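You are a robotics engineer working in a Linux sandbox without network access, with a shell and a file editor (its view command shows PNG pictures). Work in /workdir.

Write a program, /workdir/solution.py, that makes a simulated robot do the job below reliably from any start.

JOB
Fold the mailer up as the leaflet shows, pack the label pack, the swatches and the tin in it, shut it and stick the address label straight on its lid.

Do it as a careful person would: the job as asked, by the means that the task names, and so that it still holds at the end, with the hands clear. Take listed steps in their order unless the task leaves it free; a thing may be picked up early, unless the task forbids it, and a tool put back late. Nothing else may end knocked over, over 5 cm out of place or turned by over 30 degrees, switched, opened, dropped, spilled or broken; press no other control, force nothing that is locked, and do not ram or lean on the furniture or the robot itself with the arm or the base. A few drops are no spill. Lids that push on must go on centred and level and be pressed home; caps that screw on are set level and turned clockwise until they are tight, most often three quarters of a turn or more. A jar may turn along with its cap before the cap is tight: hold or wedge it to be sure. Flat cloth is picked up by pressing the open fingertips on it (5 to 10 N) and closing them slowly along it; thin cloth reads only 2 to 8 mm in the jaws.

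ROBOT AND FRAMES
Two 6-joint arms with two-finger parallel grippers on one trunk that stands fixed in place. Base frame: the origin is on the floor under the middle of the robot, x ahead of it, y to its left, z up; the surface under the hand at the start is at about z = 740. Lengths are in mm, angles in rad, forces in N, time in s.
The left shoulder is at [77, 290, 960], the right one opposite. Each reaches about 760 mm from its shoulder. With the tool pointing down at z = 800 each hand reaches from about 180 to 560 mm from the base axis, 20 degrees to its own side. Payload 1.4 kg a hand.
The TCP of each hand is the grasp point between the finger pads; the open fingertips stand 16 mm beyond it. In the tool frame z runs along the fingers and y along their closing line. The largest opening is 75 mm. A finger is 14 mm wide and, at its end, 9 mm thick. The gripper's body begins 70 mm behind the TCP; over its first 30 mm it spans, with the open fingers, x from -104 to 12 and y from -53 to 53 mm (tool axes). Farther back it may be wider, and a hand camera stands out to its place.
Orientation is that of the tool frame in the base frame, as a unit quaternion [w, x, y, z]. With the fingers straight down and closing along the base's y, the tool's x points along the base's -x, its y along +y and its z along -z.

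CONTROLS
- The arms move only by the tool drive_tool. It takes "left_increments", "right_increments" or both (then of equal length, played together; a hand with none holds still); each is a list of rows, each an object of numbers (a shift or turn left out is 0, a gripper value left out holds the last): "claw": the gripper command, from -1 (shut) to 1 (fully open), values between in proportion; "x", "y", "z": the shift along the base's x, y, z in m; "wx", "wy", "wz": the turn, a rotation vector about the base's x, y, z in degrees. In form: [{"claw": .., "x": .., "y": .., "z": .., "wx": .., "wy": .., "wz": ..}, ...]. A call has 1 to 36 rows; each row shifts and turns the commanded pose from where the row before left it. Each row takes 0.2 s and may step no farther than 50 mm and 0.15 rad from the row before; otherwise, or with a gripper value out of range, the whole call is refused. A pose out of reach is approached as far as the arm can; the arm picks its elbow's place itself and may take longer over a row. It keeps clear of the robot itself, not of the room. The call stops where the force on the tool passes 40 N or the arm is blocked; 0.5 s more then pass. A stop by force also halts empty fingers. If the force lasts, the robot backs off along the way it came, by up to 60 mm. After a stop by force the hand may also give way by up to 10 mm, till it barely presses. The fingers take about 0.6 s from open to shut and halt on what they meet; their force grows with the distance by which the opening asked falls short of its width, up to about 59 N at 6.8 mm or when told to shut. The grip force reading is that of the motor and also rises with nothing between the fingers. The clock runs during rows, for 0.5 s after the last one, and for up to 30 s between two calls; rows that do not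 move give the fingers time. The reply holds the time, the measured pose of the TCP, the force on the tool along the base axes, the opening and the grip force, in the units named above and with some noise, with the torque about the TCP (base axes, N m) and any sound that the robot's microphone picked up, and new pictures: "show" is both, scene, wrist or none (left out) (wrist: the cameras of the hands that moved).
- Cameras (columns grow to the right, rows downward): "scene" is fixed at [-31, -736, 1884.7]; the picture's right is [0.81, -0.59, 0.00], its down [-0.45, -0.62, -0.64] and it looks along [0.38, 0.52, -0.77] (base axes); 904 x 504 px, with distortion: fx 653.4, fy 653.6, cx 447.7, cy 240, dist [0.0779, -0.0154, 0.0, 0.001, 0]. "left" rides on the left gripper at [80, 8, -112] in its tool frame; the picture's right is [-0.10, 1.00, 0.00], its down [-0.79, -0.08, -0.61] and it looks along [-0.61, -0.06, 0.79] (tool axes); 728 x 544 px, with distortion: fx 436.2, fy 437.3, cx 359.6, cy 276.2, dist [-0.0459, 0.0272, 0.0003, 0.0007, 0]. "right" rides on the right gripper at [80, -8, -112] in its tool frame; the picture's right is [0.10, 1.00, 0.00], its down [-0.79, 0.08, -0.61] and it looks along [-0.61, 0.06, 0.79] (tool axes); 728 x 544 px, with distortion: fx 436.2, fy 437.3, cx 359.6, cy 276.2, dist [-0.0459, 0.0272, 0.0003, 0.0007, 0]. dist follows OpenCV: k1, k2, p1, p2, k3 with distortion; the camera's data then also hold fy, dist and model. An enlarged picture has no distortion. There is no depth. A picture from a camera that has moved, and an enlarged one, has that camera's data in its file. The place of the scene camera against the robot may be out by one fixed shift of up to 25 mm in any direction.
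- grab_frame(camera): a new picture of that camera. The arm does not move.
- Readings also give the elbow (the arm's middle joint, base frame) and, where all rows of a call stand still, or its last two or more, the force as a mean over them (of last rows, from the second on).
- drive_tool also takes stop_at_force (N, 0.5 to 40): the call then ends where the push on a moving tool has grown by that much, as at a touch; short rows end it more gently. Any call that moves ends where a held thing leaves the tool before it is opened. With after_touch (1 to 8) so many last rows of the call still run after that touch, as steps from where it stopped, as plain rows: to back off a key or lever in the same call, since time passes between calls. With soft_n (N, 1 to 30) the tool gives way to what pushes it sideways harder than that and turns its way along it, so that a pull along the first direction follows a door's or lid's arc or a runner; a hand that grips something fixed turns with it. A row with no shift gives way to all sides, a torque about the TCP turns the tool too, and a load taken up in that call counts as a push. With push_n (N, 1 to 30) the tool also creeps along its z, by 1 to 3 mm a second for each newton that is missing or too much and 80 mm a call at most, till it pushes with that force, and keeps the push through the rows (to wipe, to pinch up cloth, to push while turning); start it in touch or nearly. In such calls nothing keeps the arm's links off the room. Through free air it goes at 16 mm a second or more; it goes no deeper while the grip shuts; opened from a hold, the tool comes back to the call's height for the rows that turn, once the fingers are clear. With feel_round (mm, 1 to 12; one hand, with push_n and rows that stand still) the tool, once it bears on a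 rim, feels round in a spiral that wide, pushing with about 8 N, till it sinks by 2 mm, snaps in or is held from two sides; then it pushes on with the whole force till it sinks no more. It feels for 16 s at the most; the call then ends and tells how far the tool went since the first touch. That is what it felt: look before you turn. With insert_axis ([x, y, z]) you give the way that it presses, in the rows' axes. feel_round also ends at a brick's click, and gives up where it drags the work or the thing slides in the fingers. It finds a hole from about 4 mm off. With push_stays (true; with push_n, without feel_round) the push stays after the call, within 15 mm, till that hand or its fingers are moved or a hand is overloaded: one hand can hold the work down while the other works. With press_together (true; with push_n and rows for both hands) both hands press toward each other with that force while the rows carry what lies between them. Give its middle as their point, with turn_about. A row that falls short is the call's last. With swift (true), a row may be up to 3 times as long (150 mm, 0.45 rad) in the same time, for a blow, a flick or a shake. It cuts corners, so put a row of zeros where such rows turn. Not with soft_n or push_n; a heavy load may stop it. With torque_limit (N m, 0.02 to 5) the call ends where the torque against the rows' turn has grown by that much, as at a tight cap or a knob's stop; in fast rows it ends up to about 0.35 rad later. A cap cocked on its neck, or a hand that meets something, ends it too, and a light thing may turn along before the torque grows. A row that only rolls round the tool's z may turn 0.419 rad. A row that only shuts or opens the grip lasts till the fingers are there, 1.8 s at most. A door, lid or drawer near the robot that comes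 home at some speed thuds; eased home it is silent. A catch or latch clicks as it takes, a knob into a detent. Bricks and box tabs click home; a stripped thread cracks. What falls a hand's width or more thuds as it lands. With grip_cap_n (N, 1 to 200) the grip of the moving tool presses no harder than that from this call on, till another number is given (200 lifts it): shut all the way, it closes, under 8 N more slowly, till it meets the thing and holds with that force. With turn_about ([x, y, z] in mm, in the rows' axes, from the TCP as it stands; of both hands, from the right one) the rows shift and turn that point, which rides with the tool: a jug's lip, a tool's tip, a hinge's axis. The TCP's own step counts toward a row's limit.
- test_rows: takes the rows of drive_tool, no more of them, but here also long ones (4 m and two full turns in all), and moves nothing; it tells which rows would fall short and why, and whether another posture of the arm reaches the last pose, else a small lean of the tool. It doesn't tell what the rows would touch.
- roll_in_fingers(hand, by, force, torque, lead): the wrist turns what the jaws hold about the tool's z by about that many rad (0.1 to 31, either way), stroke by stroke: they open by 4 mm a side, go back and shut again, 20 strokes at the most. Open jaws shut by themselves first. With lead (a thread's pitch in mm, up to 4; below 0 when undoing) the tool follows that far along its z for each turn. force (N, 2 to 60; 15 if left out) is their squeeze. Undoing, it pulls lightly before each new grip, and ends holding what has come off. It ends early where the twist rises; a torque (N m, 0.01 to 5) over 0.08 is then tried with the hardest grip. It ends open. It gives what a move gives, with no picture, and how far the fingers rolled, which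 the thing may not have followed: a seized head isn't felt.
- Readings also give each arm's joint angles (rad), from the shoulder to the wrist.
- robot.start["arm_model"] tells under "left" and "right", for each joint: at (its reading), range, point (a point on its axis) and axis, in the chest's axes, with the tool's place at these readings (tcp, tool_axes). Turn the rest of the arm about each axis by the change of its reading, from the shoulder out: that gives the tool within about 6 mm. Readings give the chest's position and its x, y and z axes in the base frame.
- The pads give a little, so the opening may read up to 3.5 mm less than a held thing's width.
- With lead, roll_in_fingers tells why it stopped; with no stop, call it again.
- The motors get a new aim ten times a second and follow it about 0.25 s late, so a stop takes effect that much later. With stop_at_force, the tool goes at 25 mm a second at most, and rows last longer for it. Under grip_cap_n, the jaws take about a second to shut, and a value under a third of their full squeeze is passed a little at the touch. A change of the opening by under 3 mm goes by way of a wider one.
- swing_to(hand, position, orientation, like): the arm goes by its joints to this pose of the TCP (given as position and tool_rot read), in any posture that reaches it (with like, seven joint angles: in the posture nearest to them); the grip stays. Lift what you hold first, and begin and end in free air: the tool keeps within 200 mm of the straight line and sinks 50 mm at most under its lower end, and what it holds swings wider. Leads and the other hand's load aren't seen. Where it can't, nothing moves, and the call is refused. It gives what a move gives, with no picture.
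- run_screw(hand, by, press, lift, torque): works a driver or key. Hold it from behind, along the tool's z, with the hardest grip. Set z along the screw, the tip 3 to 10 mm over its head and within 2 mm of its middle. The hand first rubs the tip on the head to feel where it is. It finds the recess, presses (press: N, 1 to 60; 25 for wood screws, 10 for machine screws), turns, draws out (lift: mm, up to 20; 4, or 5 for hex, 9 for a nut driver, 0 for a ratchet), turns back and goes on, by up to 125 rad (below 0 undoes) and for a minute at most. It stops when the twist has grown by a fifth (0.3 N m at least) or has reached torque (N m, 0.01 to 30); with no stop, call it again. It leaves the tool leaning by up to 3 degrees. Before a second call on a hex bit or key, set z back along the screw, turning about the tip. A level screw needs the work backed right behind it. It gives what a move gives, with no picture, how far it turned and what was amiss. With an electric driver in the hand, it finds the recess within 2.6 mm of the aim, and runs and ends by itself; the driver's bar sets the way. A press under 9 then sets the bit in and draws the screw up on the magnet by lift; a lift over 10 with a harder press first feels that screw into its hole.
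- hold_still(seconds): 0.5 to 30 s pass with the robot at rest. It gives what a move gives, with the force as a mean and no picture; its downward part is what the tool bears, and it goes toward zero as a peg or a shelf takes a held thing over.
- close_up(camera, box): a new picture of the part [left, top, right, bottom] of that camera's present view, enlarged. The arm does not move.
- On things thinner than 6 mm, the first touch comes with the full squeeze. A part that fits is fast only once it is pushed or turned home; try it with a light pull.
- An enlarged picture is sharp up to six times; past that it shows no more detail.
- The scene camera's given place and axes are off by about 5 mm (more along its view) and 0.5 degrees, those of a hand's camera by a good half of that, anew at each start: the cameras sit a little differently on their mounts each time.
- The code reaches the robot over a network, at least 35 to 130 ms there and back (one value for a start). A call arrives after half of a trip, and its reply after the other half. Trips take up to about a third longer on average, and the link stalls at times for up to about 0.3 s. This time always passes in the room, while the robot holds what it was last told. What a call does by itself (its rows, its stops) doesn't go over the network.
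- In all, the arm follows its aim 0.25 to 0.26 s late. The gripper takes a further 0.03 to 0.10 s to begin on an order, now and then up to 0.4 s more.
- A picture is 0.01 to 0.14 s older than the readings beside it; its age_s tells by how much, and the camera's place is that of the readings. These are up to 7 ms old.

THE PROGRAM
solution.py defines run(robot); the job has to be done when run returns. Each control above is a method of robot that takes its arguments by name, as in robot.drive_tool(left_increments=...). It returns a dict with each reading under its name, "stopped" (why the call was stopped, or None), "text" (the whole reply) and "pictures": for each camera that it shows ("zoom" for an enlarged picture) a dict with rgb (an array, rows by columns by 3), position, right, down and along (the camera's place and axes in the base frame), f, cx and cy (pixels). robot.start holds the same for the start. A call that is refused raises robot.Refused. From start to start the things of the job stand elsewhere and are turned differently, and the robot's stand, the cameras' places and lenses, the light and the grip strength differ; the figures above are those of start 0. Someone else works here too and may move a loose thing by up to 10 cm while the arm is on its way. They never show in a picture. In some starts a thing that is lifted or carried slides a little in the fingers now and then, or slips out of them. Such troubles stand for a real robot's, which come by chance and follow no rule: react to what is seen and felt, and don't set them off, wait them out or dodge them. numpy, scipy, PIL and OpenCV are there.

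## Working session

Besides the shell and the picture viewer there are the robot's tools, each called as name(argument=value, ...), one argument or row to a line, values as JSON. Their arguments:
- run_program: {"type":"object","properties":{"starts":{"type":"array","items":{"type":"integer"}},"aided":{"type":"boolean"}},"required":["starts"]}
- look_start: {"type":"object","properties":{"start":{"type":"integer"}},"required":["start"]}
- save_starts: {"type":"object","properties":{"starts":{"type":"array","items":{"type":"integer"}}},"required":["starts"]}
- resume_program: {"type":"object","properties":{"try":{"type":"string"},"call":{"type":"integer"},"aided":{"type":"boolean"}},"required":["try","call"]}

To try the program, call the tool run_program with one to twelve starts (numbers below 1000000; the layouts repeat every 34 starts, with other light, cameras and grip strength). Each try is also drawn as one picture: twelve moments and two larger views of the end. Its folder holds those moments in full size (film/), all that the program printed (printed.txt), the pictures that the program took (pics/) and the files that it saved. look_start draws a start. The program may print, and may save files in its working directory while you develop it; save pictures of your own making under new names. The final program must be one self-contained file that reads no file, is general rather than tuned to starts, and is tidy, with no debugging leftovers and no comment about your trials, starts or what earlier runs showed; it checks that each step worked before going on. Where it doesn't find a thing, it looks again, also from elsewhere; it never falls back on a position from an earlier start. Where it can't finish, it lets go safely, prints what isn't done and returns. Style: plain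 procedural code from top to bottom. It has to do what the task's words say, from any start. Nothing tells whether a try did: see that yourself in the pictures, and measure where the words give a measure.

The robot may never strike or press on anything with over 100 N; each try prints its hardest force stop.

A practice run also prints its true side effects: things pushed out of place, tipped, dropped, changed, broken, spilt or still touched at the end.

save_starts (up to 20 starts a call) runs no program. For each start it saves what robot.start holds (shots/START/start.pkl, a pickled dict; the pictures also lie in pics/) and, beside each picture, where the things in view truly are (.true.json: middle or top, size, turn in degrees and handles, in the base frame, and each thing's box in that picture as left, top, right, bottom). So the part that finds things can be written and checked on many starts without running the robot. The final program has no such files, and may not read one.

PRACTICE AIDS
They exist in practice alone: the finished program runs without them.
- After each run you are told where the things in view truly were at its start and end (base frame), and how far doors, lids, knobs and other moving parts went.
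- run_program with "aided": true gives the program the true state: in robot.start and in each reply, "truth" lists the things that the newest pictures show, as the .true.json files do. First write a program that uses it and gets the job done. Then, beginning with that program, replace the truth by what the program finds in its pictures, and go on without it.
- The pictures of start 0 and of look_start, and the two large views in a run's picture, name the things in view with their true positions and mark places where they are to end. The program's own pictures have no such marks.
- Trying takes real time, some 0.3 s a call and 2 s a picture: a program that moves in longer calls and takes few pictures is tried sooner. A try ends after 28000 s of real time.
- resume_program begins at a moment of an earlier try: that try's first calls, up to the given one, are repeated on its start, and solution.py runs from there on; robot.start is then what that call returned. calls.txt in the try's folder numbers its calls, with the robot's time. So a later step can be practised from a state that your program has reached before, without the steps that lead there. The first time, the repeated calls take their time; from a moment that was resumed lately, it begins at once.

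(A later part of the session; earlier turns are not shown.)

```bash
cd /workdir && cat src/c_act.py src/c_plan.py src/c_things.py
```

```text
# ---------------------------------------------------------------- holding and folding

SURVEY = [(310, 440, 950, -50, -5, 0), (310, 260, 950, 50, 5, 0), (440, 290, 1040, 10, 25, 0),
          (330, 190, 1000, -40, 15, 0)]
CLOSE = [(330, 105, 860, 60, -15, 40), (370, 100, 880, 40, -30, 10), (380, 185, 860, -10, 30, -30),
         (360, 200, 880, -60, 40, 35), (410, 160, 850, -70, 45, -35), (290, 170, 890, -140, -10, 0)]
BULK = [(85, 0, -120), (-44, 0, -167)] + [(x, y, -75) for x in (-104, 10) for y in (-53, 53)]
TRUNK = [(170, 485, 850)] + [(170, 485, 1100)] * 5
REST = (340, 280, 950, -62, 30, 0)


def viewpoint(arm, x, y, z, heading, back, aside):
    """A pose to look from, given for the left hand and mirrored for the right one."""
    heading *= arm.side
    return hand((x, y * arm.side, z), heading, carry(turn(Z, heading), (-back, aside * arm.side, 0)))


def look_from(job, place, *arms):
    swing(job, *(item for arm in arms for item in (arm, viewpoint(arm, *place))))
    return look(job, *arms)


def rest_pose(arm):
    return viewpoint(arm, *REST)


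def observe(job, expected=None):
    """Look at the mailer with the free hands. The creases for which an angle is expected have just been worked."""
    free = [arm for arm in job.arms if not arm.push.any()]
    for arm in free:
        arm.opening = 75
    views = look_from(job, REST, *free)
    fits = [fit_mailer(views, job.box, job.angles, expected or {})]
    if fits[0][2] < 0.6:
        views += look_from(job, SURVEY[3], *free)
        look_from(job, REST, *free)
        fits += [fit_mailer(views, box, job.angles, {**job.angles, **(expected or {})}) for box in (job.box, fits[0][0])]
    box, angles, share = max(fits, key=lambda fit: fit[2])
    CHECK(job,box,angles,share,expected)
    if share < 0.35:
        raise Trouble("the mailer could not be made out")
    job.box, job.angles = box, angles


def withdraw(job):
    """Let go of whatever the hands hold and lift them clear."""
    for arm in job.arms:
        take_over(job, arm)
    for arm in job.arms:
        for way in (arm.goal @ shift(z=-35), arm.goal):
            if arm.goal[2, 3] < TABLE + 190:
                try:
                    move(job, arm, [point(arm.goal, min(75, arm.width + 18)), point(arm.goal), shift(z=10) @ way,
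                                    shift(z=80) @ way], grip_cap_n=200)
                    break
                except Trouble:
                    take_over(job, arm)


def go_above(job, arm, pose, opening, height):
    """Bring a hand through free air to just over a pose. A hand that rests near there makes way."""
    other = job.arms[arm.side > 0]
    if np.allclose(other.goal, rest_pose(other)) and pose[1, 3] * other.side > 20:
        swing(job, other, viewpoint(other, *SURVEY[0]))
    arm.opening = opening
    swing(job, arm, shift(z=height) @ pose)


def press_down(job, force, *pairs, within=None):
    """Set fingertips gently on the card or the table and keep pressing: press_down(job, force, arm, pose, ...)."""
    pairs = list(zip(pairs[0::2], pairs[1::2]))
    move(job, *(item for arm, pose in pairs for item in (
        arm, [shift(z=22) @ pose, point(shift(z=8) @ pose, speed=40)])), within=within)
    move(job, *(item for arm, pose in pairs for item in (
        arm, [point(pose, speed=20), point(pose, push=-min(3, force / 2) * Z), point(pose, push=-force * Z)])))


def let_up(job, arm, height=70):
    move(job, arm, [point(arm.goal, push=arm.push / 3), point(arm.goal), shift(z=height) @ arm.goal])


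def room_of(arm, path):
    """How far the joints stay from their limits, the elbow from straight and the hand from the trunk."""
    poses = [getattr(way, "pose", way) for way in path]
    joints, room = posture(arm, poses[0]), np.inf
    for pose in poses:
        joints, short = solve(arm, pose, joints)
        spare = np.minimum(joints - arm.limits[:, 0] - [0, 0, 0.6, 0, 0, 0], arm.limits[:, 1] - joints)
        trunk = (np.abs(carry(pose, BULK)) - TRUNK).max(1).min()
        room = min(room, trunk / 150, spare.min() if short < 1 else -0.7 - short / 100)
    return room


def within_reach(arm, make_path, leans=(0, 10, 20, 28, 36)):
    """The path for the least of these leans that leaves the joints enough room."""
    paths = [make_path(lean) for lean in leans]
    return paths[int(np.argmax([min(room_of(arm, path), 0.2) for path in paths]))]


def wrist_heading(arm, place):
    """The heading of the hand at a place when its wrist is not rolled."""
    away = np.asarray(place)[:2] - arm.points[0][:2]
    return np.degrees(np.arctan2(away[1], away[0]))


def reaching(arm, place, going=np.zeros(3)):
    """A hand that points down at a place, leaning toward its shoulder as far as its reach asks.
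    If it is to slide that way, it also leans so that the fingertips trail the wrist."""
    away = np.r_[np.asarray(place)[:2] - arm.points[0][:2], 0]
    inward, sideways = -unit(away), np.cross(Z, unit(away))
    lean = max(np.interp(np.linalg.norm(away), [440, 520, 590, 660], [0.01, 15, 30, 44]), 18 * going @ inward)
    return hand(place, wrist_heading(arm, place), inward * lean + sideways * 8 * (going @ sideways))


def on_table(pose, opening=0.0, height=0.0):
    """The pose raised or lowered till the lowest corner of the fingertips is at this height."""
    corners = carry(pose, [(x, y * (opening / 2 + 6.5), TIP) for x in (-7, 7) for y in (-1, 1)])
    return shift(z=TABLE + height - corners[:, 2].min()) @ pose


def slide_blank(job, move_by, turn_by, force=10, speed=75, radius=118):
    """One stroke of two fingertips that press on the flat blank. The card follows only in part."""
    middle = carry(job.box, MIDDLE)
    count = int(max(abs(turn_by) / 12, np.linalg.norm(move_by) / 40)) + 1
    starts, paths = [], []
    for arm in job.arms:
        places = np.array([middle + np.r_[move_by, 0] * part
                           + carry(turn(Z, turn_by * (part - 0.5)), arm.side * radius * Y)
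                           for part in np.arange(count + 1) / count])
        ways = [unit(step) for step in np.gradient(places, axis=0)]
        poses = [on_table(reaching(arm, place, way), 0, CARD + 1) for place, way in zip(places, ways)]
        starts += [arm, poses[0]]
        pushes = [force * (0.5 * way - Z) for way in ways]
        paths += [arm, [point(poses[0], push=(pushes[0] - force * Z) / 2), point(poses[0], push=pushes[0])]
                  + [point(pose, push=push) for pose, push in zip(poses[1:], pushes[1:])]
                  + [point(poses[-1], push=-force * Z), point(poses[-1], push=-force / 3 * Z), point(poses[-1]),
                     shift(z=50) @ poses[-1]]]
        arm.opening = 0
    swing(job, *(shift(z=50) @ item if k % 2 else item for k, item in enumerate(starts)))
    try:
        press_down(job, force, *starts)
        move(job, *paths, speed=speed)
    except Stopped:
        LOG('slide stopped',job.reply['text'][:80])
        move(job, *(item for arm in job.arms for item in (arm, shift(z=50) @ arm.goal)))


def bring_blank(job, goal):
    for _ in range(10):
        turn_by = wrap(yaw_of(goal) - yaw_of(job.box))
        move_by = (carry(goal, MIDDLE) - carry(job.box, MIDDLE))[:2]
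        if abs(turn_by) < 4 and np.linalg.norm(move_by) < 12:
            return
        stroke = np.clip(turn_by / 0.68, -72, 72)
        slide_blank(job, move_by * 1.1, stroke)
        job.box = shift(*move_by) @ job.box @ turn(Z, 0.66 * stroke, MIDDLE)
        observe(job)
# ---------------------------------------------------------------- where to work

PACKED = {"label pack": SimpleNamespace(hand=0, down=-40, final=-42, heading=90, lean=26),
          "swatches": SimpleNamespace(hand=0, down=22, final=0, heading=90, lean=22),
          "tin": SimpleNamespace(hand=1, down=52, final=52, heading=180, lean=0)}
RIM = edge_points([OUTLINE], 0, 14)[0]
HANDS_AT_SIDES = np.array([(side * x, y, 0) for side in (-1, 1)
                           for x, y in ((324, -7), (324, 50), (324, 111), (313, -70), (252, 189))])
HAND_AT_FRONT = np.array([(x, -222, 0) for x in (50, 90, 130, 170)])


def distances(mask):
    """Each cell's distance from a mask, negative within it."""
    outside, inside = (cv2.distanceTransform(part.astype(np.uint8), cv2.DIST_L2, 5) for part in (~mask, mask))
    return (outside - inside) * STEP


def value_at(plan, points):
    cells = plan_cell(points, STEP)
    return plan[np.clip(cells[..., 1], 0, plan.shape[0] - 1), np.clip(cells[..., 0], 0, plan.shape[1] - 1)]


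def covered(poses, outline):
    mask = np.zeros(floor_plan(STEP).shape[:2], np.uint8)
    for pose in poses:
        cv2.fillPoly(mask, [plan_cell(carry(pose, np.c_[outline, np.zeros(len(outline))]), STEP)], 1)
    return mask > 0


def plan_places(job, views):
    """Choose where the front wall and where the sides are folded, clear of all that stands on the table."""
    table, job.edge = map_table(job, views)
    plan = floor_plan(STEP)
    loose = np.array([job.things[name][:3, 3] for name in PACKED])
    blocked = (table == 0) & (plan[..., 0] > job.edge + 40)
    blocked &= np.linalg.norm(plan[:, :, None] - loose, axis=-1).min(-1) > 68
    blocked = cv2.morphologyEx(blocked.astype(np.uint8), cv2.MORPH_OPEN, np.ones((5, 5), np.uint8)) > 0
    feeder = np.array([(-65, -30), (65, -30), (65, 90), (-65, 90)])
    job.clearance = distances(blocked | covered([job.things["address label"]], feeder))

    def cost(poses, points, margin):
        points = np.vstack([carry(pose, points) for pose in poses])
        return np.max(np.maximum(margin - value_at(job.clearance, points), 0))

    def sweep(first):
        turned = flat(*carry(first, MIDDLE)[:2], yaw_of(job.box) + np.clip(
            wrap(yaw_of(first) - yaw_of(job.box)), -45, 45)) @ shift(*-MIDDLE)
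        return course(job.box, turned)[1:] + course(turned, first, count=12)

    def cost_of_sides(place):
        x, y, yaw = place
        return (cost([flat(*place)], np.vstack([RIM, HANDS_AT_SIDES]), 22) + 2 * max(0, job.edge + 72 - x)
                + abs(x - 390) / 10 + abs(y + 15) / 15 + abs(yaw + 94) / 2)

    def cost_of_front(choice):
        first, bulge = choice
        return (cost([first], np.vstack([RIM, HAND_AT_FRONT * (first[0, 0], 1, 0)]), 25) + 0.5 * cost(sweep(first), RIM, 20) + 2 * max(0, job.edge + 75 - first[0, 3])
                + cost(course(first, job.second, bulge, 13), RIM, 15) + abs(wrap(yaw_of(first) - yaw_of(job.box))) / 7
                + bulge / 10 + np.linalg.norm(carry(first, MIDDLE)[:2] - (400, 0)) / 12)

    job.second = flat(*min(((x, y, yaw) for x in range(365, 416, 10) for y in range(-70, 71, 10)
                            for yaw in (-100, -94, -88, -82)), key=cost_of_sides))
    job.first, job.bulge = min(((flat(x, y, yaw) @ shift(*-MIDDLE), bulge) for x in range(370, 441, 15)
                                for y in range(-80, 81, 20) for yaw in (0, 180) for bulge in (0, 25, 50)),
                               key=cost_of_front)
    swept = covered(sweep(job.first) + course(job.first, job.second, job.bulge, 13), OUTLINE)
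    job.swept = distances(swept | covered([job.second], np.array([(-262, -20), (262, -20), (262, 50), (-262, 50)])))
    sideways = [pose[1, 3] for pose in job.things.values()]
    job.sides = min(-335, *sideways), max(335, *sideways)


def parking_spot(job, arm, name):
    """A place on the table within easy reach, away from the mailer's way and from the other things."""
    plan = floor_plan(STEP)
    reach = np.linalg.norm(plan[..., :2] - arm.points[0][:2], axis=-1)
    others = np.min([np.linalg.norm(plan - job.things[other][:3, 3], axis=-1) for other in PACKED if other != name], 0)
    room = np.minimum.reduce([job.swept - 45, job.clearance - 75, others - 85, np.full(reach.shape, 40)])
    allowed = ((abs(reach - 365) < 90) & (plan[..., 0] > max(330, job.edge + 50)) & (plan[..., 1] * arm.side > 0)
               & (plan[..., 1] > job.sides[0]) & (plan[..., 1] < job.sides[1]))
    worth = room - np.linalg.norm(plan - job.things[name][:3, 3], axis=-1) / 40
    return plan[allowed][np.argmax(worth[allowed])]


# ---------------------------------------------------------------- the things to pack

def seek(job, arm, name):
    """Find a loose thing anew: from where the hand is, else from elsewhere. Tells if the first look did."""
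    before = job.things[name]
    for place in [None, REST] + SURVEY:
        pose = find_thing(job, look_from(job, place, arm) if place else look(job, arm), name,
                          before[:3, 3], 400 if place else 130)
        if pose is not None:
            turned = 0 if name == "tin" else (yaw_of(pose) - yaw_of(before) + 90) % 180 - 90
            job.things[name] = flat(*pose[:2, 3], yaw_of(before) + turned, pose[2, 3])
            return place is None
    raise Trouble(f"the {name} is nowhere to be seen")


def gripping(place, heading, lean):
    """The hand round a thing on the table, leaning back along it."""
    return on_table(hand(place, heading, carry(turn(Z, heading), -lean * X)), 0, 2.5)


def grasp_for(job, arm, name, leans, least=0.04):
    """The best of the grips across a thing's short side, and its lean; None where none is in reach."""
    place, found = job.things[name][:3, 3], [(0.0, None, None)]
    place = place + X * np.interp(place[0], [240, 265], [10, 0])
    headings = (wrist_heading(arm, place) + np.array([0, 35, -35, 70, -70]) if name == "tin"
                else yaw_of(job.things[name]) + np.array([0, 180]))
    for heading in headings:
        for lean in leans:
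            pose = gripping(place, heading, lean)
            plate = carry(pose, [(x, y, -60) for x in (-104, 10) for y in (-60, 60)])
            room = min(room_of(arm, [pose @ shift(z=-75), pose]), 0.3) - least
            found.append((room * np.interp(value_at(job.clearance, plate).min(), [-20, 15], [0.1, 1]), pose, lean))
    return max(found, key=lambda grasp: grasp[0])[1:]


def draw_near(job, arm, name):
    """Reach over a thing with the open fingers and rake it toward the shoulder."""
    place = job.things[name][:3, 3]
    outward = carry(turn(Z, wrist_heading(arm, place)), X)
    poses = [on_table(reaching(arm, place + outward * length), 30, 5) for length in (48, 10, -30, -70)]
    go_above(job, arm, poses[0], 30, 50)
    move(job, arm, [shift(z=20) @ poses[0], point(poses[0], speed=30)], within=2.5)
    move(job, arm, poses[1:] + [shift(*outward * 10 + Z * 70) @ poses[-1]], speed=70)


def holds(arm, name):
    return abs(arm.width - THINGS[name].width + 1) < 6


def pick(job, arm, name, leans):
    """Take a thing from the table. Gives the hand's lean, or None if it isn't in the hand."""
    for _ in range(4):
        before = job.things[name]
        pose, lean = grasp_for(job, arm, name, leans)
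        if pose is None:
            return None
        go_above(job, arm, pose @ shift(z=-75), 75, 0)
        if not seek(job, arm, name) or np.abs(difference(job.things[name], before) * [1, 1, 1, 0, 0, 120]).max() > 20:
            continue
        pose = job.things[name] @ inverse(before) @ pose
        try:
            move(job, arm, shift(z=26) @ pose, within=2, grip_cap_n=30)
            move(job, arm, [point(pose, speed=40), point(pose, 0), point(pose)])
        except Stopped:
            move(job, arm, [point(arm.goal, 75), shift(z=70) @ arm.goal])
            continue
        move(job, arm, shift(z=25) @ pose)
        if holds(arm, name):
            return lean
        move(job, arm, [point(pose, speed=60), point(pose, 75), point(pose), shift(z=40) @ pose])
    return None


def park(job, name):
    """See to it that a thing lies out of the mailer's way, where the hand can take it for packing."""
    arm = job.arms[PACKED[name].hand]
    for _ in range(5):
        place, spot = job.things[name][:3, 3], parking_spot(job, arm, name)
        if (value_at(job.swept, place) > min(62, value_at(job.swept, spot) - 12)
                and grasp_for(job, arm, name, [PACKED[name].lean], 0.14)[0] is not None):
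            return
        lean = pick(job, arm, name, (0, 15, 28, 38, 45))
        LOG('park',name,place,spot,lean)
        if lean is None:
            draw_near(job, arm, name)
        else:
            low = value_at(job.clearance, np.linspace(job.things[name][:3, 3], spot, 12)).min() > 70
            start, goal = shift(z=-25) @ arm.goal, gripping(spot, wrist_heading(arm, spot), lean)
            lift = shift(z=40 if low else 100)
            move(job, arm, [lift @ start, lift @ goal, shift(z=15) @ goal], speed=160)
            move(job, arm, [point(shift(z=1) @ goal, speed=35), point(goal, 75), point(goal),
                            shift(z=25) @ goal, goal @ shift(z=-75)])
            job.things[name] = flat(*spot[:2], wrist_heading(arm, spot))
        seek(job, arm, name)
    raise Trouble(f"the {name} could not be moved out of the way")


def lay_in(job, arm, name):
    """Lower what the hand holds into the mailer and push it along the floor to its place.
    Tells if it was still in the hand there."""
    way = PACKED[name]

    def pose(across, height):
        return on_table(job.box @ hand((across, -3, 0), way.heading, -way.lean * Y), 0, CARD + height)

    beside = shift(*job.box[:3, :3] @ (-arm.side * 130, -45, 0)) @ pose(way.down, 100)
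    swing(job, arm, shift(z=75) @ arm.goal)
    swing(job, arm, beside)
    move(job, arm, [pose(way.down, 90), pose(way.down, 72)], within=2.5)
    if holds(arm, name):
        move(job, arm, [pose(way.down, 25), point(pose(way.down, 5), speed=50), point(pose(way.final, 5), speed=40)])
        MARK(job,'in',arm)
    laid = holds(arm, name)
    if laid:
        move(job, arm, [point(pose(way.final, 3.5)), point(pose(way.final, 3.5), arm.width + 8),
                        point(pose(way.final, 3.5)), point(pose(way.final, 30), speed=60)])
    move(job, arm, pose(way.final, 110))
    swing(job, arm, beside)
    swing(job, arm, rest_pose(arm))
    return laid


def look_inside(job, arm):
    arm.opening = 0
    swing(job, arm, job.box @ hand((-arm.side * 45, -14, 135), 90 - arm.side * 90, -10 * Y))
    views = look(job, arm)
    swing(job, arm, rest_pose(arm))
    return views


def is_packed(job, views, name):
    pose = find_thing(job, views, name, job.box[:3, 3], 100, TABLE + CARD, 13)
    LOG('inside',name,None if pose is None else (carry(inverse(job.box),pose[:3,3]),round(yaw_of(inverse(job.box)@pose))))
    return pose is not None and np.all(np.abs(carry(inverse(job.box), pose[:3, 3])[:2]) < (76, 45))


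def pack(job, name):
    arm = job.arms[PACKED[name].hand]
    for _ in range(4):
        if pick(job, arm, name, [PACKED[name].lean]) is not None:
            if lay_in(job, arm, name):
                return
            try:
                seek(job, arm, name)
            except Trouble:
                if is_packed(job, look_inside(job, arm), name):
                    return
                raise
        park(job, name)
    raise Trouble(f"the {name} could not be packed")
```

```bash
cd /workdir && cat src/d_fold.py
```

```text
# ---------------------------------------------------------------- folding

CREASE = 0.03
OUTER, TOP, INNER = 63.0, 6.8, 60.1


def arm_at(job, side):
    """The arm on that side of the mailer, when its front wall faces the robot."""
    return job.arms[side > 0]


def direction(out, angle):
    return np.asarray(out, float) * np.cos(np.radians(angle)) + Z * np.sin(np.radians(angle))


def toward_robot(job, along):
    return along * (1 if (job.box[:3, :3] @ along)[0] < 0 else -1)


def placed(job, pose, opening=None, push=(0, 0, 0), speed=None):
    """A waypoint given in the mailer's frame."""
    return point(job.box @ pose, opening, job.box[:3, :3] @ np.asarray(push, float), speed)


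def spring(length, angle, rest=0.0):
    """The torque with which a crease of this length resists being folded on from its rest."""
    return CREASE * length * min(angle - rest, 7 + 0.44 * (angle - min(rest, 0)))


def hold_down(job, arm, place, heading, lean, opening=75, force=20):
    pose = job.box @ hand(place, heading, lean)
    pose = on_table(pose, opening, CARD + 1)
    go_above(job, arm, pose, opening, 90)
    press_down(job, force, arm, pose)


def hold_base(job, side):
    hold_down(job, arm_at(job, side), (side * 54, 24, 0), 90 + side * 90, side * 30 * X, 42, 22)


def pinch_up(job, arm, edge, out, heading, span=66, angle=35, force=22):
    """Raise a flap that lies flat: one finger presses behind its crease, the other takes its edge."""
    out, across = np.asarray(out, float), np.cross(out, Z)
    inner = -np.sign(hand((0, 0, 0), heading)[:3, 1] @ out)

    def plan(lean):
        pose = hand(edge - out * span / 2, heading, toward_robot(job, across) * lean)
        pose = on_table(job.box @ turn(across, -3, edge) @ pose, span + 10, 1)
        pivot = carry(pose, (0, inner * (span / 2 + 3), TIP))
        return [pose, turn(job.box[:3, :3] @ across, angle + 3, pivot) @ pose]

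    pose = within_reach(arm, plan)[0]
    go_above(job, arm, pose, min(75, span + 10), 70)
    move(job, arm, [shift(z=25) @ pose, point(shift(z=9) @ pose, speed=40)], within=2, grip_cap_n=13)
    move(job, arm, [point(pose, speed=18), point(pose, push=-3 * Z), point(pose, push=-12 * Z)])
    arm.touch = np.array([0, inner * span / 2, TIP])
    move(job, arm, [point(pose, push=-12 * Z), point(pose, 0, push=-12 * Z)])
    arm.touch = np.array([0, inner * (arm.width / 2 + 6), TIP])
    raised = turn(job.box[:3, :3] @ across, angle, carry(pose, arm.touch)) @ pose
    move(job, arm, [point(pose, push=-force * Z), point(raised, push=-force * Z)], speed=150)

    move(job, arm, [point(raised, 75, push=-7 * Z), point(raised), shift(z=70) @ raised], grip_cap_n=200)
    arm.touch = TIP * Z


def approach_edge(job, arm, pose, out, opening):
    """Come down beside a raised flap's edge without touching the table."""
    before = shift(*job.box[:3, :3] @ out * 12) @ pose
    go_above(job, arm, before, opening, 70)
    move(job, arm, point(shift(z=12) @ before, speed=80), within=2)
    move(job, arm, point(before, speed=25), within=2)


def lay_over(job, arm, hinge, out, size, heading, start, end, binding=0.0, lean=30):
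    """Take a raised flap by its edge with the shut fingers and lay it over, so that it springs back upright.
    Past 135 degrees it may take `binding` newtons more for each degree."""
    length, width = size
    out, across = np.asarray(out, float), np.cross(out, Z)
    axis = direction(out, 90 - lean)
    lifting = np.linspace(start, 95 - lean, 5) if start < 85 - lean else np.array([start - 8])
    angles = np.r_[lifting, np.linspace(lifting[-1], end, 7)[1:]]

    def plan(aside):
        upright = turn(across, -lean) @ hand((0, 0, 0), heading, toward_robot(job, across) * aside)
        corners = carry(upright, [(x, y, TIP) for x in (-7, 7) for y in (-6.5, 6.5)])
        rim = corners[np.argsort(corners @ direction(out, 180 - lean))[2:]].mean(0)
        bite = min(13, (length * np.sin(np.radians(start)) - 5 - rim[2] + corners[:, 2].min()) / axis[2])
        path = []
        for angle in angles:
            along, normal = direction(out, angle), direction(out, angle + 90)
            depth = np.interp(angle, [min(start, 40), 75 - lean, 95 - lean, 125 - lean], [bite, bite - 3.5, bite - 3, 12])
            place = along * length - axis * depth if angle < 90 - lean else along * (length - depth)
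            corner = rim if angle < 90 else corners[np.argmax(corners @ normal)]
            pose = shift(*(hinge + place - normal * CARD / 2 - corner + across * (corner @ across))) @ upright
            push = spring(width, max(angle, start), start) / (length - 12) + binding * max(0, angle - 135)
            path.append(placed(job, pose, push=normal * push))
        return path

    def reached():
        corners = carry(inverse(job.box) @ arm.pose, [(x, y, TIP) for x in (-7, 7) for y in (-6.5, 6.5)]) - hinge
        return np.degrees(np.arctan2(corners[:, 2], corners @ out)
                          + CARD / 2 / np.hypot(corners[:, 2], corners @ out)).max()

    path = within_reach(arm, plan)
    approach_edge(job, arm, path[0].pose, out, 0)
    move(job, arm, path[:-6], speed=50)

    move(job, arm, path[-6:], speed=70)
    MARK(job,f'over{reached():.0f}',arm)
    for _ in range(4):
        if reached() > end - 2 or np.linalg.norm(arm.force) > 27:
            break
        move(job, arm, point(arm.goal, push=arm.push + 3.5 * unit(arm.push)))
        MARK(job,f'more{reached():.0f}',arm)
    away = shift(*job.box[:3, :3] @ out * 20 + Z * 70) @ path[-5].pose
    move(job, arm, [point(way.pose, push=way.push / 3) for way in path[:-6:-1]] + [away])


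def pinch_front(job):
    """With the front wall to one side, the hand on that side raises it."""
    far = np.sign(job.box[0, 0])
    pinch_up(job, job.arms[int(far > 0)], np.array([-50 * far, -121.6, 0]), -Y, 90 - 90 * far)
    return {"front": job.angles["front"] + 10}


def lay_front(job):
    far = np.sign(job.box[0, 0])
    holder, arm = job.arms[::int(far)]
    hold_down(job, holder, (-45 * far, 26, 0), -90, 36 * Y, force=22)
    lay_over(job, arm, np.array([62 * far, -59, CARD / 2]), -Y, (62.6, 190), 90 - 90 * far,
             job.angles["front"], 161 if job.angles["front"] < 70 else 164, 0.35)
    let_up(job, holder)
    return {"front": 85, ("front ear", -1): -30, ("front ear", 1): -30}


def grip_front(job, arm, side):
    """Hold the front wall upright, and the mailer on the table by it."""
    def grip(angle):
        return job.box @ panel_pose("front", {"front": angle}) @ inverse(
            panel_pose("front", {"front": 90})) @ hand((side * 52, -59, 38), 90 + side * 90, side * 28 * X)

    pose = grip(job.angles["front"])
    go_above(job, arm, pose, 45, 70)
    move(job, arm, point(pose, speed=60), within=2.5)
    move(job, arm, point(pose, 0), grip_cap_n=200)
    move(job, arm, [grip(89), point(grip(89), push=-5 * Z), point(grip(89), push=-10 * Z)])


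def let_go(job, arm, opening=40):
    move(job, arm, [point(arm.goal, push=arm.push / 3), point(arm.goal)])
    move(job, arm, [point(arm.goal, opening), point(arm.goal), shift(z=75) @ arm.goal], grip_cap_n=200)
    arm.touch = TIP * Z


def carry_box(job, goal, bulge=0.0):
    """Take the upright front wall between the fingers and slide the mailer to another place."""
    side = 1 if job.box[0, 0] < -0.5 else -1
    arm, places = arm_at(job, side), course(job.box, goal, bulge)
    grip = inverse(job.box) @ within_reach(arm, lambda lean: [
        place @ hand((side * 30, -59, 40), 90 + side * 90, side * lean * X) for place in places[::3]])[0]
    go_above(job, arm, job.box @ grip, 45, 70)
    move(job, arm, point(job.box @ grip, speed=60), within=2.5)
    move(job, arm, point(job.box @ grip, 0), grip_cap_n=200)
    move(job, arm, [shift(z=1) @ place @ grip for place in places[1:]], within=3)
    move(job, arm, [point(goal @ grip, 40), point(goal @ grip), shift(z=70) @ goal @ grip])
    job.box = goal
    observe(job)


def pinch_side(job, side):
    pinch_up(job, arm_at(job, side), np.array([side * 228.2, 0, 0]), side * X, 90, span=66, angle=40)
    return {("inner", side): job.angles["inner", side] + 10}


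def pinch_back_ear(job, side):
    pinch_up(job, arm_at(job, side), np.array([side * 149.3, 82, 0]), side * X, 90, span=60)
    return {("back ear", side): job.angles["back ear", side] + 10}


def lay_back_ear(job, side):
    hold_base(job, -side)
    lay_over(job, arm_at(job, side), np.array([side * 95, 85, CARD / 2]), side * X, (54.3, 58), 90,
             job.angles["back ear", side], 165)
    let_up(job, arm_at(job, -side))
    return {("back ear", side): 90}


def fold_front_ear(job, side):
    """Push the ear round its upright crease with one finger, then squeeze it against the wall."""
    arm, other = arm_at(job, side), arm_at(job, -side)
    start = job.angles["front ear", side]

    def way(angle, radius, opening):
        along = np.array([side * np.cos(np.radians(angle)), np.sin(np.radians(angle)), 0])
        edge = np.array([side * 95, -59, 16]) + along * radius
        middle = edge + side * 7 * X - Y * (opening / 2 + np.interp(angle, [60, 120], [10, -1]))
        return placed(job, hand(middle, 90 + side * 90, side * 41 * X), opening)

    path = [way(min(start, 0) - 35, 45, 0), way(min(start, 0), 37, 0), way(0, 42, 0), way(30, 41, 0), way(50, 39, 0),
            way(52, 38, 20), way(54, 38, 40), way(56, 38, 60), way(80, 38, 60), way(105, 37, 60), way(130, 36, 60)]
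    squeezed = hand((side * 72, -57, 16), 90 + side * 90, side * 41 * X)
    grip_front(job, other, -side)
    go_above(job, arm, path[0].pose, 0, 80)
    move(job, arm, point(path[0].pose, speed=70), within=3)
    move(job, arm, path[1:5], speed=70)
    MARK(job,'50',arm)
    move(job, arm, path[5:], speed=70)
    MARK(job,'130',arm)
    move(job, arm, [placed(job, shift(y=-8) @ squeezed, 44), placed(job, shift(y=-2) @ squeezed, 28),
                    placed(job, squeezed, 14), placed(job, squeezed, 6), placed(job, squeezed)])
    MARK(job,'squeezed',arm)
    move(job, arm, [placed(job, shift(y=-2) @ squeezed, 28), path[-1], path[-2], path[-3], path[-4],
                    shift(z=80) @ path[-4].pose])
    let_go(job, other)
    return {("front ear", side): 90}


def raise_back(job):
    """Swing the back wall up by its ears, hand over hand. The left hand keeps hold of it."""
    holder, start = None, job.angles["back"]
    for side, end in ((-1, 34), (1, 64), (-1, 91))[int(np.searchsorted((22, 42), start)):]:
        arm = arm_at(job, side)

        def plan(lean):
            wall = panel_pose("back", {"back": start})
            grip = inverse(wall) @ hand(carry(wall, (side * 95, 99, 36)), 90, -lean * Y, (0, 0, TIP - 9))
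            poses = [panel_pose("back", {"back": angle}) @ grip for angle in np.linspace(start, end, 4)]
            return [placed(job, shift(z=55) @ poses[0])] + [placed(job, pose, push=-7 * Z) for pose in poses]

        path = within_reach(arm, plan, (13, 17, 21, 25, 30, 35))
        go_above(job, arm, path[1].pose, 45, 55)
        move(job, arm, point(path[1].pose, speed=60), within=2)
        move(job, arm, point(path[1].pose, 0), grip_cap_n=200)
        move(job, arm, point(path[1].pose, push=-4 * Z))
        if arm.width < 0.8:
            raise Trouble("a back ear was missed")
        if holder:
            let_go(job, holder)
            swing(job, holder, rest_pose(holder))
        move(job, arm, path[2:], speed=110)
        MARK(job,end,arm)
        holder, start = arm, end - 3
    move(job, holder, point(holder.goal, push=-10 * Z))
    observe(job, {"back": 90})
    if job.angles["back"] < 80:
        raise Trouble("the back wall did not come up")


def side_path(job, side):
    out = side * X
    start = job.angles["top", side] + job.angles["inner", side]
    bite = min(15, INNER * np.sin(np.radians(start)) - 7)

    def way(outer, top, inner, depth, opening, tilt, aside, press):
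        total = outer + top + inner
        hinge = (98.3 * out + CARD / 2 * Z + OUTER * direction(out, outer) + TOP * direction(out, outer + top))
        if total < 90 - tilt:
            tip = hinge + direction(out, total) * INNER - direction(out, 90 - tilt) * depth
        else:
            tip = hinge + direction(out, total) * (INNER - depth)
        corner = 7 * np.sin(np.radians(aside)) * max(0, -np.cos(np.radians(total + tilt)))
        tip = tip + direction(out, total - 90) * (CARD / 2 + corner)
        back = np.interp(total + tilt, [165, 195], [6.5, 0])
        pose = turn(np.cross(Z, out), tilt) @ hand((0, 0, 0), 90, -aside * Y)
        pose = shift(*tip + direction(out, -tilt) * (back + opening / 2) + np.interp(aside, [30, 40, 51], [21, 30, 44]) * Y) @ pose
        return placed(job, pose, opening, -press * Z)

    return [way(*stage) for stage in (
        (0, 0, start, bite, 0, 25, 10, 0), (6, 6, 32, bite - 1, 0, 25, 10, 0), (20, 10, 44, 17, 0, 25, 15, 0),
        (42, 11, 54, 21, 0, 25, 22, 0), (56, 11, 63, 24, 40, 25, 24, 0), (61, 11, 77, 25, 66, 32, 24, 0),
        (63, 11, 86, 25, 66, 48, 24, 0), (66, 11, 86, 25, 43, 49, 24, 0), (79, 11, 76, 26, 43, 45, 28, 0),
        (93, 11, 68, 28, 43, 38, 32, 0), (93, 11, 92, 25, 40, 24, 36, 0), (91, 12, 117, 22, 35, 12, 40, 2),
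        (90, 14, 134, 20, 28, 4, 45, 3), (90, 35, 130, 18, 19, 2, 51, 3))]


def roll_side(job, side):
    """Lift a side flap by its edge and roll it over the ears. Tells if the jaws then straddle the wall."""
    arm = arm_at(job, side)
    path = side_path(job, side)
    if job.angles["outer", side] < 20:
        approach_edge(job, arm, path[0].pose, side * X, 0)
    else:
        path = path[2:]
        go_above(job, arm, path[0].pose, 0, 60)
    move(job, arm, path, speed=70, grip_cap_n=200)
    MARK(job,'rolled',arm,arm_at(job,-side))
    return carry(inverse(job.box) @ arm.pose, TIP * Z)[2] < 48


def astride(job, side, height, opening, press, tilt=4):
    """A waypoint with the jaws astride a side wall and the palm over its top."""
    pose = turn(Y, -side * tilt, (side * 95, 0, 35)) @ hand((side * 95, 45, height), 90, -52 * Y)
    return placed(job, pose, opening, -press * Z)


def hold_wall(job, side):
    arm = arm_at(job, side)
    go_above(job, arm, astride(job, side, 17, 30, 0, -2).pose, 30, 65)
    arm.touch = np.array([0, 0, -85.0])
    move(job, arm, [astride(job, side, *stage, -2) for stage in ((30, 30, 0), (19, 30, 4), (17, 17, 14))], speed=50)


def lock_side(job, side):
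    """Squeeze a rolled wall together and press on it with the palm; it slips down as the grip
    eases, till its tabs click. The hand stays on the wall to hold the mailer."""
    arm = arm_at(job, side)

    def way(*values):
        return astride(job, side, *values)

    job.clicks = 0
    for force in (31, 33, 35, 35):
        arm.touch = np.array([0, 0, -85.0])
        try:
            if arm.push[2] > -10:
                move(job, arm, [way(24, 20, 3), way(18, 18, 10)], speed=40)
                MARK(job,'set',arm)
            move(job, arm, [way(17, None, 14), way(17, 0, 14), way(16, 0, 19), way(16, 0, 24)], grip_cap_n=200)
            press = 24 + np.clip(force - np.linalg.norm(arm.force), 3, 12)
            move(job, arm, [way(16, 0, press / 2 + 12), way(16, 0, press)])
            MARK(job,round(press),arm)
            move(job, arm, [way(16, 0, press)] * 3, grip_cap_n=1)
            move(job, arm, [way(16, arm.width + 4.5, press)] * 2, grip_cap_n=200)
            if job.clicks:
                move(job, arm, [way(16, None, press + 2)] * 3)
        except Stopped:
            pass
        MARK(job,force,arm)
        if job.clicks:
            break
    move(job, arm, [point(arm.goal, 17, 0.7 * arm.push), way(17, 17, 14), way(17, 17, 14, -2)], grip_cap_n=200)
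    return job.clicks > 0


def fold_side(job, side):
    """Roll a side wall and lock it. For the right one the left hand holds the back wall up, and must ease
    it a little so that the rolled wall's top fits in beside it. For the left one the right hand holds the right wall."""
    arm, holder = arm_at(job, side), arm_at(job, -side)
    if side > 0:
        raise_back(job)
    elif not holder.push.any():
        hold_wall(job, -side)
    hold = point(holder.goal, push=holder.push)
    for _ in range(2):
        if roll_side(job, side):
            if side > 0:
                eased = job.box @ turn(X, -4, (0, 59, 0)) @ inverse(job.box) @ holder.pose
                move(job, holder, point(eased, push=-3 * Z))
            if lock_side(job, side):
                job.angles.update({("outer", side): 90, ("top", side): 84, ("inner", side): 96, "back": 85,
                                   ("front ear", side): 90, ("back ear", side): 90})
                job.locked.append(side)
                let_go(job, job.arms[0], 35)
                if side < 0:
                    let_go(job, holder, 30)
                return {"back": 85, "lid": 0}
            move(job, holder, hold)
        let_go(job, arm, 60)
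        observe(job, {("outer", side): 45, ("inner", side): 65})
    raise Trouble("a side wall did not lock")


def settle(job, far=20, askew=5):
    """Bring the mailer back to its working place, if it has strayed."""
    for _ in range(3):
        if (np.linalg.norm(job.box[:2, 3] - job.place[:2, 3]) > far
                or abs(wrap(yaw_of(job.box) - yaw_of(job.place))) > askew):
            if job.angles["front"] > 70:
                carry_box(job, job.place)
            elif job.angles["front"] < 30:
                bring_blank(job, job.place)


def is_loose(job, name):
    """Whether a crease can still move: a locked side wall holds its ears, and by them the front and back."""
    if name in ("front", "back"):
        return not job.locked
    return name in ("lid", "tuck") or name[0] == "wing" or name[1] not in job.locked


def work(job, task, is_done, step, *details, tries=3, **limits):
    """Repeat a step till it is done. A step gives the angles that it should have left the creases at."""
    for _ in range(tries):
        if is_done():
            return
        try:
            if not any(arm.push.any() for arm in job.arms):
                settle(job, **limits)
            observe(job, step(job, *details))
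        except Trouble as trouble:
            LOG('TROUBLE',task,trouble)
            withdraw(job)
            observe(job, {name: job.angles[name] for name in FOLDS if is_loose(job, name)})
    if not is_done():
        raise Trouble(f"could not {task}")


def fold(job, crease, least, step, *details, **options):
    """Repeat a step till a crease stands at this angle or beyond."""
    name = crease if isinstance(crease, str) else f"{HANDS[crease[1] > 0]} {crease[0]}"
    work(job, f"fold the {name} flap", lambda: job.angles[crease] > least, step, *details, **options)
```

```bash
cd /workdir && ls -la runs/091_start*/film.png; ls runs/091_start4 | head -30; cat src/e_lid.py src/f_label.py
```

```text
-rw-r--r-- 1 agent agent 1498693 Jan  1  1970 runs/091_start15/film.png
-rw-r--r-- 1 agent agent 1373273 Jan  1  1970 runs/091_start22/film.png
-rw-r--r-- 1 agent agent 1507544 Jan  1  1970 runs/091_start30/film.png
-rw-r--r-- 1 agent agent 1470574 Jan  1  1970 runs/091_start4/film.png
calls.txt
ck_a.pkl
ck_b.pkl
ck_c.pkl
ck_d.pkl
ck_e.pkl
ck_f.pkl
ck_g.pkl
film.png
log.txt
printed.txt
rec.pkl
s0708_spot.jpg
s0748_spot.jpg
solution.py
start.pkl
states.pkl
# ---------------------------------------------------------------- shutting the lid

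def crease_wings(job):
    """Both hands take a wing each and bend it forward, so that the two turns cancel."""
    def grip(side, angle):
        upright = panel_pose("lid", {"back": 90})
        pose = inverse(upright) @ hand(carry(upright, (side * 121, 190, CARD / 2)), 90 + side * 90, side * 56 * X)
        return job.box @ panel_pose(("wing", side), {**job.angles, ("wing", side): angle}) @ pose

    def both(make_path):
        return [item for side in (-1, 1) for item in (arm_at(job, side), make_path(side))]

    start = {side: job.angles["wing", side] for side in (-1, 1)}
    for arm in job.arms:
        arm.opening = 36
    swing(job, *both(lambda side: grip(side, start[side]) @ shift(z=-42)))
    move(job, *both(lambda side: point(grip(side, start[side]), speed=70)), within=2.5, grip_cap_n=200)
    move(job, *both(lambda side: point(grip(side, start[side]), 0)))
    MARK(job,'gripped',*job.arms)
    move(job, *both(lambda side: [grip(side, angle) for angle in np.linspace(start[side], 73, 5)[1:]]))
    MARK(job,'bent',*job.arms)
    move(job, *both(lambda side: [grip(side, 58), grip(side, 40), point(grip(side, 40), 36), point(grip(side, 40)),
                                  grip(side, 40) @ shift(z=-50)]))
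    return {("wing", -1): 35, ("wing", 1): 35, "lid": 0}


def wing_way(job, side, wing, lid, clamp=0.0, back_off=0.0):
    upright = panel_pose("lid", {"back": 90})
    panel = panel_pose(("wing", side), {"back": 90, ("wing", side): wing})
    tilt = np.interp(lid, [84, 140, 180], [-12, -23, -55]) + np.interp(wing, [40, 85], [12, 0])
    pose = turn(Z, -side * 4) @ turn(X, tilt) @ hand((0, 0, 0), 90 + side * 90, side * 50 * X)
    corners = carry(pose, [(x, y, TIP) for x in (-7, 7) for y in (-17, 17)])
    corner = corners[np.argmin(corners @ (side * X + Y))]
    place = carry(panel, (side * 127, 207, -back_off))
    lowered = panel_pose("lid", {"back": job.angles["back"], "lid": lid - job.angles["back"]}) @ inverse(upright)
    tipped = lid - job.angles["back"] - job.angles["lid"]
    push = (panel[:3, 2] * min(2.5, (wing - job.angles["wing", side]) / 14) - side * clamp * X
            - Z * clamp * 0.55 * np.sin(np.radians(lid)) - Y * spring(175, tipped) / 150)
    return placed(job, lowered @ shift(*place - corner) @ pose, 27, lowered[:3, :3] @ push * (not back_off))


def lower_wings(job, end=146):
    """One fingertip of each hand folds a wing in till the other bears on its crease. The hands
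    then draw the lid down between them, till the side walls hold the wings."""
    def way(*values):
        return wing_way(job, *values)

    def both(make_path):
        return [item for side in (-1, 1) for item in (arm_at(job, side), make_path(side))]

    lid = job.angles["back"] + job.angles["lid"]
    for arm in job.arms:
        arm.opening = 27
    swing(job, *both(lambda side: shift(*job.box[:3, 0] * side * 40) @ way(side, job.angles["wing", side], lid, 0, 12).pose))
    move(job, *both(lambda side: way(side, job.angles["wing", side], lid, 0, 12)), within=2.5)
    move(job, *both(lambda side: [way(side, wing, lid) for wing in np.linspace(job.angles["wing", side], 93, 5)[1:]]), speed=60)
    MARK(job,'in',*job.arms)
    move(job, *both(lambda side: [way(side, 94, lid, 3), way(side, 94, lid, 7)]), speed=60)
    MARK(job,'clamp',*job.arms)
    for angle in np.linspace(lid, end, 5)[1:]:
        move(job, *both(lambda side: way(side, 94, angle, 7)), speed=60)
        MARK(job,round(angle),*job.arms)
    end -= 18
    move(job, *both(lambda side: [way(side, 94, end, 7), way(side, 94, end, 2), way(side, 90, end, 0, 12),
                                  way(side, 90, end, 0, 12).pose @ shift(z=-40)]), speed=60)
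    return {("wing", -1): 87, ("wing", 1): 87, "lid": 42}


def fold_tuck(job):
    """The left hand holds the lid across a wing. The right one pushes the tuck over with one
    finger and squeezes it against the lid."""
    left, right = job.arms
    lid = panel_pose("lid", job.angles) @ shift(0, 236.4, CARD / 2) @ turn(X, -90)

    def way(angle, radius, opening, pressing=1):
        along, normal = direction(Y, 90 + angle), direction(Y, 180 + angle)
        finger = along * radius - normal * CARD / 2 + Y * np.interp(angle, [70, 110], [6.5, 0])
        pose = (shift(*finger + 18 * X) @ turn(X, np.interp(angle, [0, 50, 100], [24, 14, 0]))
                @ hand(Y * opening / 2 + 4 * Z, 180, 36 * X))
        return placed(job, lid @ pose, opening, lid[:3, :3] @ normal * pressing * spring(164, max(angle, 0)) / radius)

    def squeezing(forward, opening):
        return placed(job, lid @ hand((18, -forward, -27), 180, 36 * X), opening)

    grip = job.box @ lid @ hand((-75, 0, -46), 0, -68 * X)
    path = [way(-20, 46, 0), way(-5, 43, 0), way(25, 45, 0, 1.4), way(45, 52, 0, 1.6), way(60, 49, 0, 1.5),
            way(65, 45, 20, 1.3), way(70, 42, 40), way(76, 40, 60), way(95, 38, 60), way(115, 37, 60), way(133, 36, 60)]
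    left.opening, right.opening = 36, 0
    swing(job, left, grip @ shift(z=-85), right, shift(0, -140, 45) @ path[0].pose)
    move(job, left, grip, right, [shift(z=40) @ path[0].pose, path[0].pose], within=2.5, grip_cap_n=200)
    move(job, left, [point(grip, 0), point(grip), point(grip, push=-4 * Z), point(grip, push=-8 * Z)])
    MARK(job,'held',left,right)
    move(job, right, path[1:4], speed=70)
    MARK(job,45,left,right)
    move(job, right, path[4:5], speed=70)
    MARK(job,60,left,right)
    move(job, right, path[5:], speed=70)
    MARK(job,133,left,right)
    move(job, right, [squeezing(10, 44), squeezing(6, 28), squeezing(4, 14), squeezing(4, 14)])
    MARK(job,'squeezed',left,right)
    move(job, right, [squeezing(6, 28), squeezing(12, 50), way(133, 36, 60, 0), way(110, 37, 60, 0), way(85, 38, 60, 0),
                      shift(z=40) @ way(85, 38, 60).pose, shift(0, -160, 40) @ way(85, 38, 60).pose])
    move(job, left, [point(grip), point(grip, 36), point(grip), grip @ shift(z=-75)])
    return {"tuck": 82, "lid": 0}


def push_lid(job):
    """The open jaws straddle the lid's front edge, which draws the tuck in as the lid goes down."""
    right = job.arms[1]

    def way(rise, opening, force, gap=0.0):
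        lid = panel_pose("lid", {"back": job.angles["back"], "lid": 180 - job.angles["back"] - rise})
        tilt = np.interp(rise, [0, 16, 24], [0, 22, 28]) if rise < 24 else 52 - rise
        pose = turn(X, tilt) @ hand((0, 0, 0), 180, 22 * X)
        corner = carry(pose, (0, 0, TIP)) + carry(turn(X, tilt), (-6.5, opening / 2, -2.6))
        return placed(job, shift(*carry(lid, (0, 206, -gap)) - corner) @ pose, opening, (0, 0.3 * force, -force))

    rise = max(42, 180 - job.angles["back"] - job.angles["lid"])
    right.opening = 56
    swing(job, right, shift(0, -130, 50) @ way(rise, 56, 0, 12).pose)
    move(job, right, [shift(z=35) @ way(rise, 56, 0, 12).pose, way(rise, 56, 0, 12)], within=2)
    move(job, right, [way(rise - 2, 46, 0.5), way(39, 34, 1.5), way(34, 30, 2)], speed=50)
    MARK(job,34,right)
    move(job, right, [way(27, 30, 2.5)], speed=40)
    MARK(job,27,right)
    move(job, right, [way(20, 30, 3)], speed=40)
    MARK(job,20,right)
    move(job, right, [way(19, 42, 3), way(17, 54, 3), way(8, 54, 3.5), way(0, 54, 4)], speed=50)
    MARK(job,0,right)
    move(job, right, [way(-2, 54, 8), way(-2, 54, 12), way(-2, 54, 12)], speed=60)
    MARK(job,'pressed',right)
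    move(job, right, [way(0, 54, 3), way(5, 54, 1.5), way(12, 54, 1)], speed=20)
    move(job, right, [way(25, 54, 0), way(40, 54, 0), way(40, 54, 0, 40)], speed=30)
    return {"lid": 97, "tuck": 82}


def shift_shut_box(job, goal):
    """Take the shut mailer between the two hands and slide it to another place."""
    def both(make_path):
        return [item for side in (-1, 1) for item in (arm_at(job, side), make_path(side))]

    def way(side, box, gap=0.0, force=0.0, height=30.0):
        pose = hand((side * (104 + gap), 0, height), 90, (side * 18, -8, 0))
        return point(box @ pose, 0, -side * force * box[:3, 0])

    for arm in job.arms:
        arm.opening = 0
    swing(job, *both(lambda side: way(side, job.box, 14, 0, 100).pose))
    move(job, *both(lambda side: way(side, job.box, 14)), within=3)
    move(job, *both(lambda side: [way(side, job.box), way(side, job.box, 0, 3.5)]), speed=50)
    move(job, *both(lambda side: [way(side, between(job.box, goal, part), 0, 3.5) for part in (0.5, 1)]), speed=70)
    move(job, *both(lambda side: [way(side, goal), way(side, goal, 14), way(side, goal, 14, 0, 100)]))
    job.box = goal
# ---------------------------------------------------------------- the address label

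LABEL_EDGE = edge_points([np.array([(-30, -52.5), (30, -52.5), (30, 52.5), (-30, 52.5)])], 0, 3)


def fit_label(views, pose, hanging=False):
    """Fit the edges of the label, or of its far end if it hangs. Gives its pose and the share that was found."""
    points, directions = (part[LABEL_EDGE[0][:, 1] > (12 if hanging else -60)] for part in LABEL_EDGE)
    spread = (9, 9, 3, 0.1, 0.02, 0.1) if hanging else (9, 9, 0.3, 0.002, 0.002, 0.15)
    papers = [np.where(view.hidden, np.nan, cv2.morphologyEx(view.tints["white"] * 255, cv2.MORPH_CLOSE, np.ones((9, 9))))
              for view in views]
    change = np.zeros(6)

    def moved(change):
        return pose @ frame(rotation(change[3:]), change[:3])

    def misses(change):
        places = carry(moved(change), points)
        return np.concatenate([((found - project(view.picture, view.camera, places)) * normals).sum(1)[good]
                               for view, (found, normals, good, _) in zip(views, matches)] + [change / spread])

    for reach in (30, 24, 16, 10, 6, 4, 3):
        matches = [find_edges(view, paper, view.camera, carry(moved(change), points),
                              directions @ moved(change)[:3, :3].T, reach, 18) for view, paper in zip(views, papers)]
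        change = least_squares(misses, change, loss="cauchy", f_scale=reach / 4, x_scale=spread).x
    return moved(change), np.sum(np.abs(misses(change)[:-6]) < 1.5) / max(len(points) / 2, sum(match[3].sum() for match in matches))


def see_label(job):
    """The label's pose on its feeder, from close by."""
    right, name = job.arms[1], "address label"
    right.opening = 75
    for _ in range(3):
        place, views = job.things[name][:3, 3], []
        heading = wrist_heading(right, place)
        for turned in (95, 60):
            swing(job, right, within_reach(right, lambda lean: [
                hand(place, heading + turned, carry(turn(Z, heading), -lean * X), (-20, 0, 125))])[0])
            views += look(job, right)
        pose, share = fit_label(views, job.things[name])
        LOG('label fit',round(share,2),(inverse(job.things[name])@pose)[:3,3])
        if share > 0.55:
            return pose
        look_from(job, REST, right)
        seek(job, right, name)
    raise Trouble("the address label could not be made out")


def label_grip(label, pitch, roll, depth=11.0):
    """The hand at the label's near end, one finger over it and one under it."""
    return label @ hand((0, depth - LABEL_SIZE[1] / 2, 0), 90 + roll * 90, (pitch - 90) * Y)


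def peel_label(job, label):
    """Draw the label up off its feeder. Gives the side that the hand's camera is on."""
    right = job.arms[1]
    back = shift(*label[:3, :3] @ (0, -30, 0))
    grips = [(label_grip(label, pitch, roll), roll) for pitch in (28, 34, 40, 46) for roll in (-1, 1)]
    grip, roll = max(grips, key=lambda way: min(0.15, room_of(right, [back @ way[0], way[0], shift(z=70) @ way[0]])))
    right.opening = 26
    swing(job, right, shift(z=70) @ back @ grip)
    move(job, right, back @ grip, within=2)
    move(job, right, point(grip, speed=50), within=1.5, grip_cap_n=200)
    move(job, right, [point(grip, 0), point(grip), point(grip)])
    MARK(job,'gripped',right)
    move(job, right, [shift(*label[:3, :3] @ (0, 0.15 * length, 0.52 * length)) @ grip for length in (45, 150)], speed=30)
    return roll


def label_spot(job):
    """The place on the shut lid where the leaflet shows the label."""
    return job.box @ shift(*carry(panel_pose("lid", job.angles), (20, 180.2, 0)))


def look_at_spot(job):
    left, views = job.arms[0], []
    left.opening = 0
    for heading, lean in ((0, (-28, 0, 0)), (-40, (-26, -4, 0))):
        swing(job, left, label_spot(job) @ hand((0, 35, 10), heading, lean, (0, 0, 150)))
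        views += look(job, left)
    return views


def holding(spot, roll, slope, lift=0.0, length=94.5):
    """The hand with the label, whose far edge lies on the lid while the rest rises at this slope."""
    return spot @ hand((0, 52.5, 3 + lift) + length * direction(-Y, slope), 90 + roll * 90, -62 * Y)


def aim_label(job, roll):
    """Hold the label over the lid and see how it hangs. Gives the spot to aim at, or None if it isn't there."""
    right, spot = job.arms[1], label_spot(job)
    swing(job, right, holding(spot, roll, 39, 45))
    move(job, right, holding(spot, roll, 39, 14), within=1.5)
    views = look_at_spot(job)
    tip = frame(spot[:3, :3], carry(right.pose, TIP * Z))
    pose, share = fit_label(views, tip @ shift(0, 74, -59) @ turn(X, -43) @ shift(y=-52.5), hanging=True)
    hangs = flat(*carry(pose, 52.5 * Y)[:2], yaw_of(pose), spot[2, 3]) @ shift(y=-52.5)
    LOG('hangs',round(share,2),carry(inverse(spot)@pose,52.5*Y),round(yaw_of(inverse(spot)@pose),1)); LAB(job)
    return spot @ inverse(hangs) @ spot if share > 0.5 else None


def smooth_label(job, along):
    """Rub a half of the label on: the fingertips press on it and spread, which doesn't drag the mailer."""
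    left, spot = job.arms[0], label_spot(job)

    def way(across, height, opening=None, force=0.0):
        pose = hand((across, along, 3 + along * 0.05 + height), 0, (-30, -3, 0))
        return point(spot @ pose, opening, -force * Z)

    go_above(job, left, way(0, 10).pose, 0, 25)
    for across in (0, 21, -21):
        move(job, left, [way(across, 10, 0), point(way(across, 1).pose, speed=25), way(across, 0, 0, 4)]
             + [way(across, 0, opening, 7) for opening in (0, 13, 26, 40, 40)] + [way(across, 0, 40, 2), way(across, 10)])
    move(job, left, way(-21, 60))


def lay_label(job, aim, roll):
    """Lay the label down from its far edge on. The finger under it is peeled off while the other one holds it down."""
    left, right = job.arms

    def way(pitch, opening, height, back=0.0, force=0.0):
        under = np.array([0, -42 - back, height])
        pose = hand(under + direction(Y, 90 - pitch) * opening / 2, 90 + roll * 90, (pitch - 90) * Y)
        return point(aim @ pose, opening, -force * Z)

    move(job, right, holding(aim, roll, 39, 9), within=1.5)
    move(job, right, [holding(aim, roll, slope) for slope in (39, 36, 28, 18, 10, 5)], speed=27)
    MARK(job,'down',right); LAB(job)
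    smooth_label(job, 25)
    swing(job, left, rest_pose(left))
    move(job, right, [way(28, 0, 11), way(28, 10, 11), way(28, 10, 11)])
    move(job, right, [way(50, 10, 9), way(75, 10, 5), way(97, 10, 2)], speed=80)
    MARK(job,'steep',right); LAB(job)
    move(job, right, [way(97, 10, 0, 0, 3)] + [way(97, 10 + back, 0.12 * back, back, 6) for back in (0, 6, 12, 18, 24)], speed=20)
    move(job, right, [way(97, 34, 3, 24, 2), way(97, 34, 27, 24), way(97, 34, 70, 24)], speed=50)
    MARK(job,'free',right); LAB(job)


def stick_label(job):
    for _ in range(3):
        roll = peel_label(job, see_label(job))
        aim = aim_label(job, roll)
        if aim is not None:
            return lay_label(job, aim, roll)
        swing(job, job.arms[0], rest_pose(job.arms[0]))
    raise Trouble("the address label could not be taken from its feeder")


def check_label(job):
    pose, share = fit_label(look_at_spot(job), label_spot(job))
    off = inverse(label_spot(job)) @ pose
    LOG('final label',round(share,2),off[:3,3],round(yaw_of(off),1)); LAB(job)
    if share < 0.5 or np.linalg.norm(off[:2, 3]) > 15 or abs(yaw_of(off)) > 6:
        raise Trouble("the address label does not lie straight in its place")
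```

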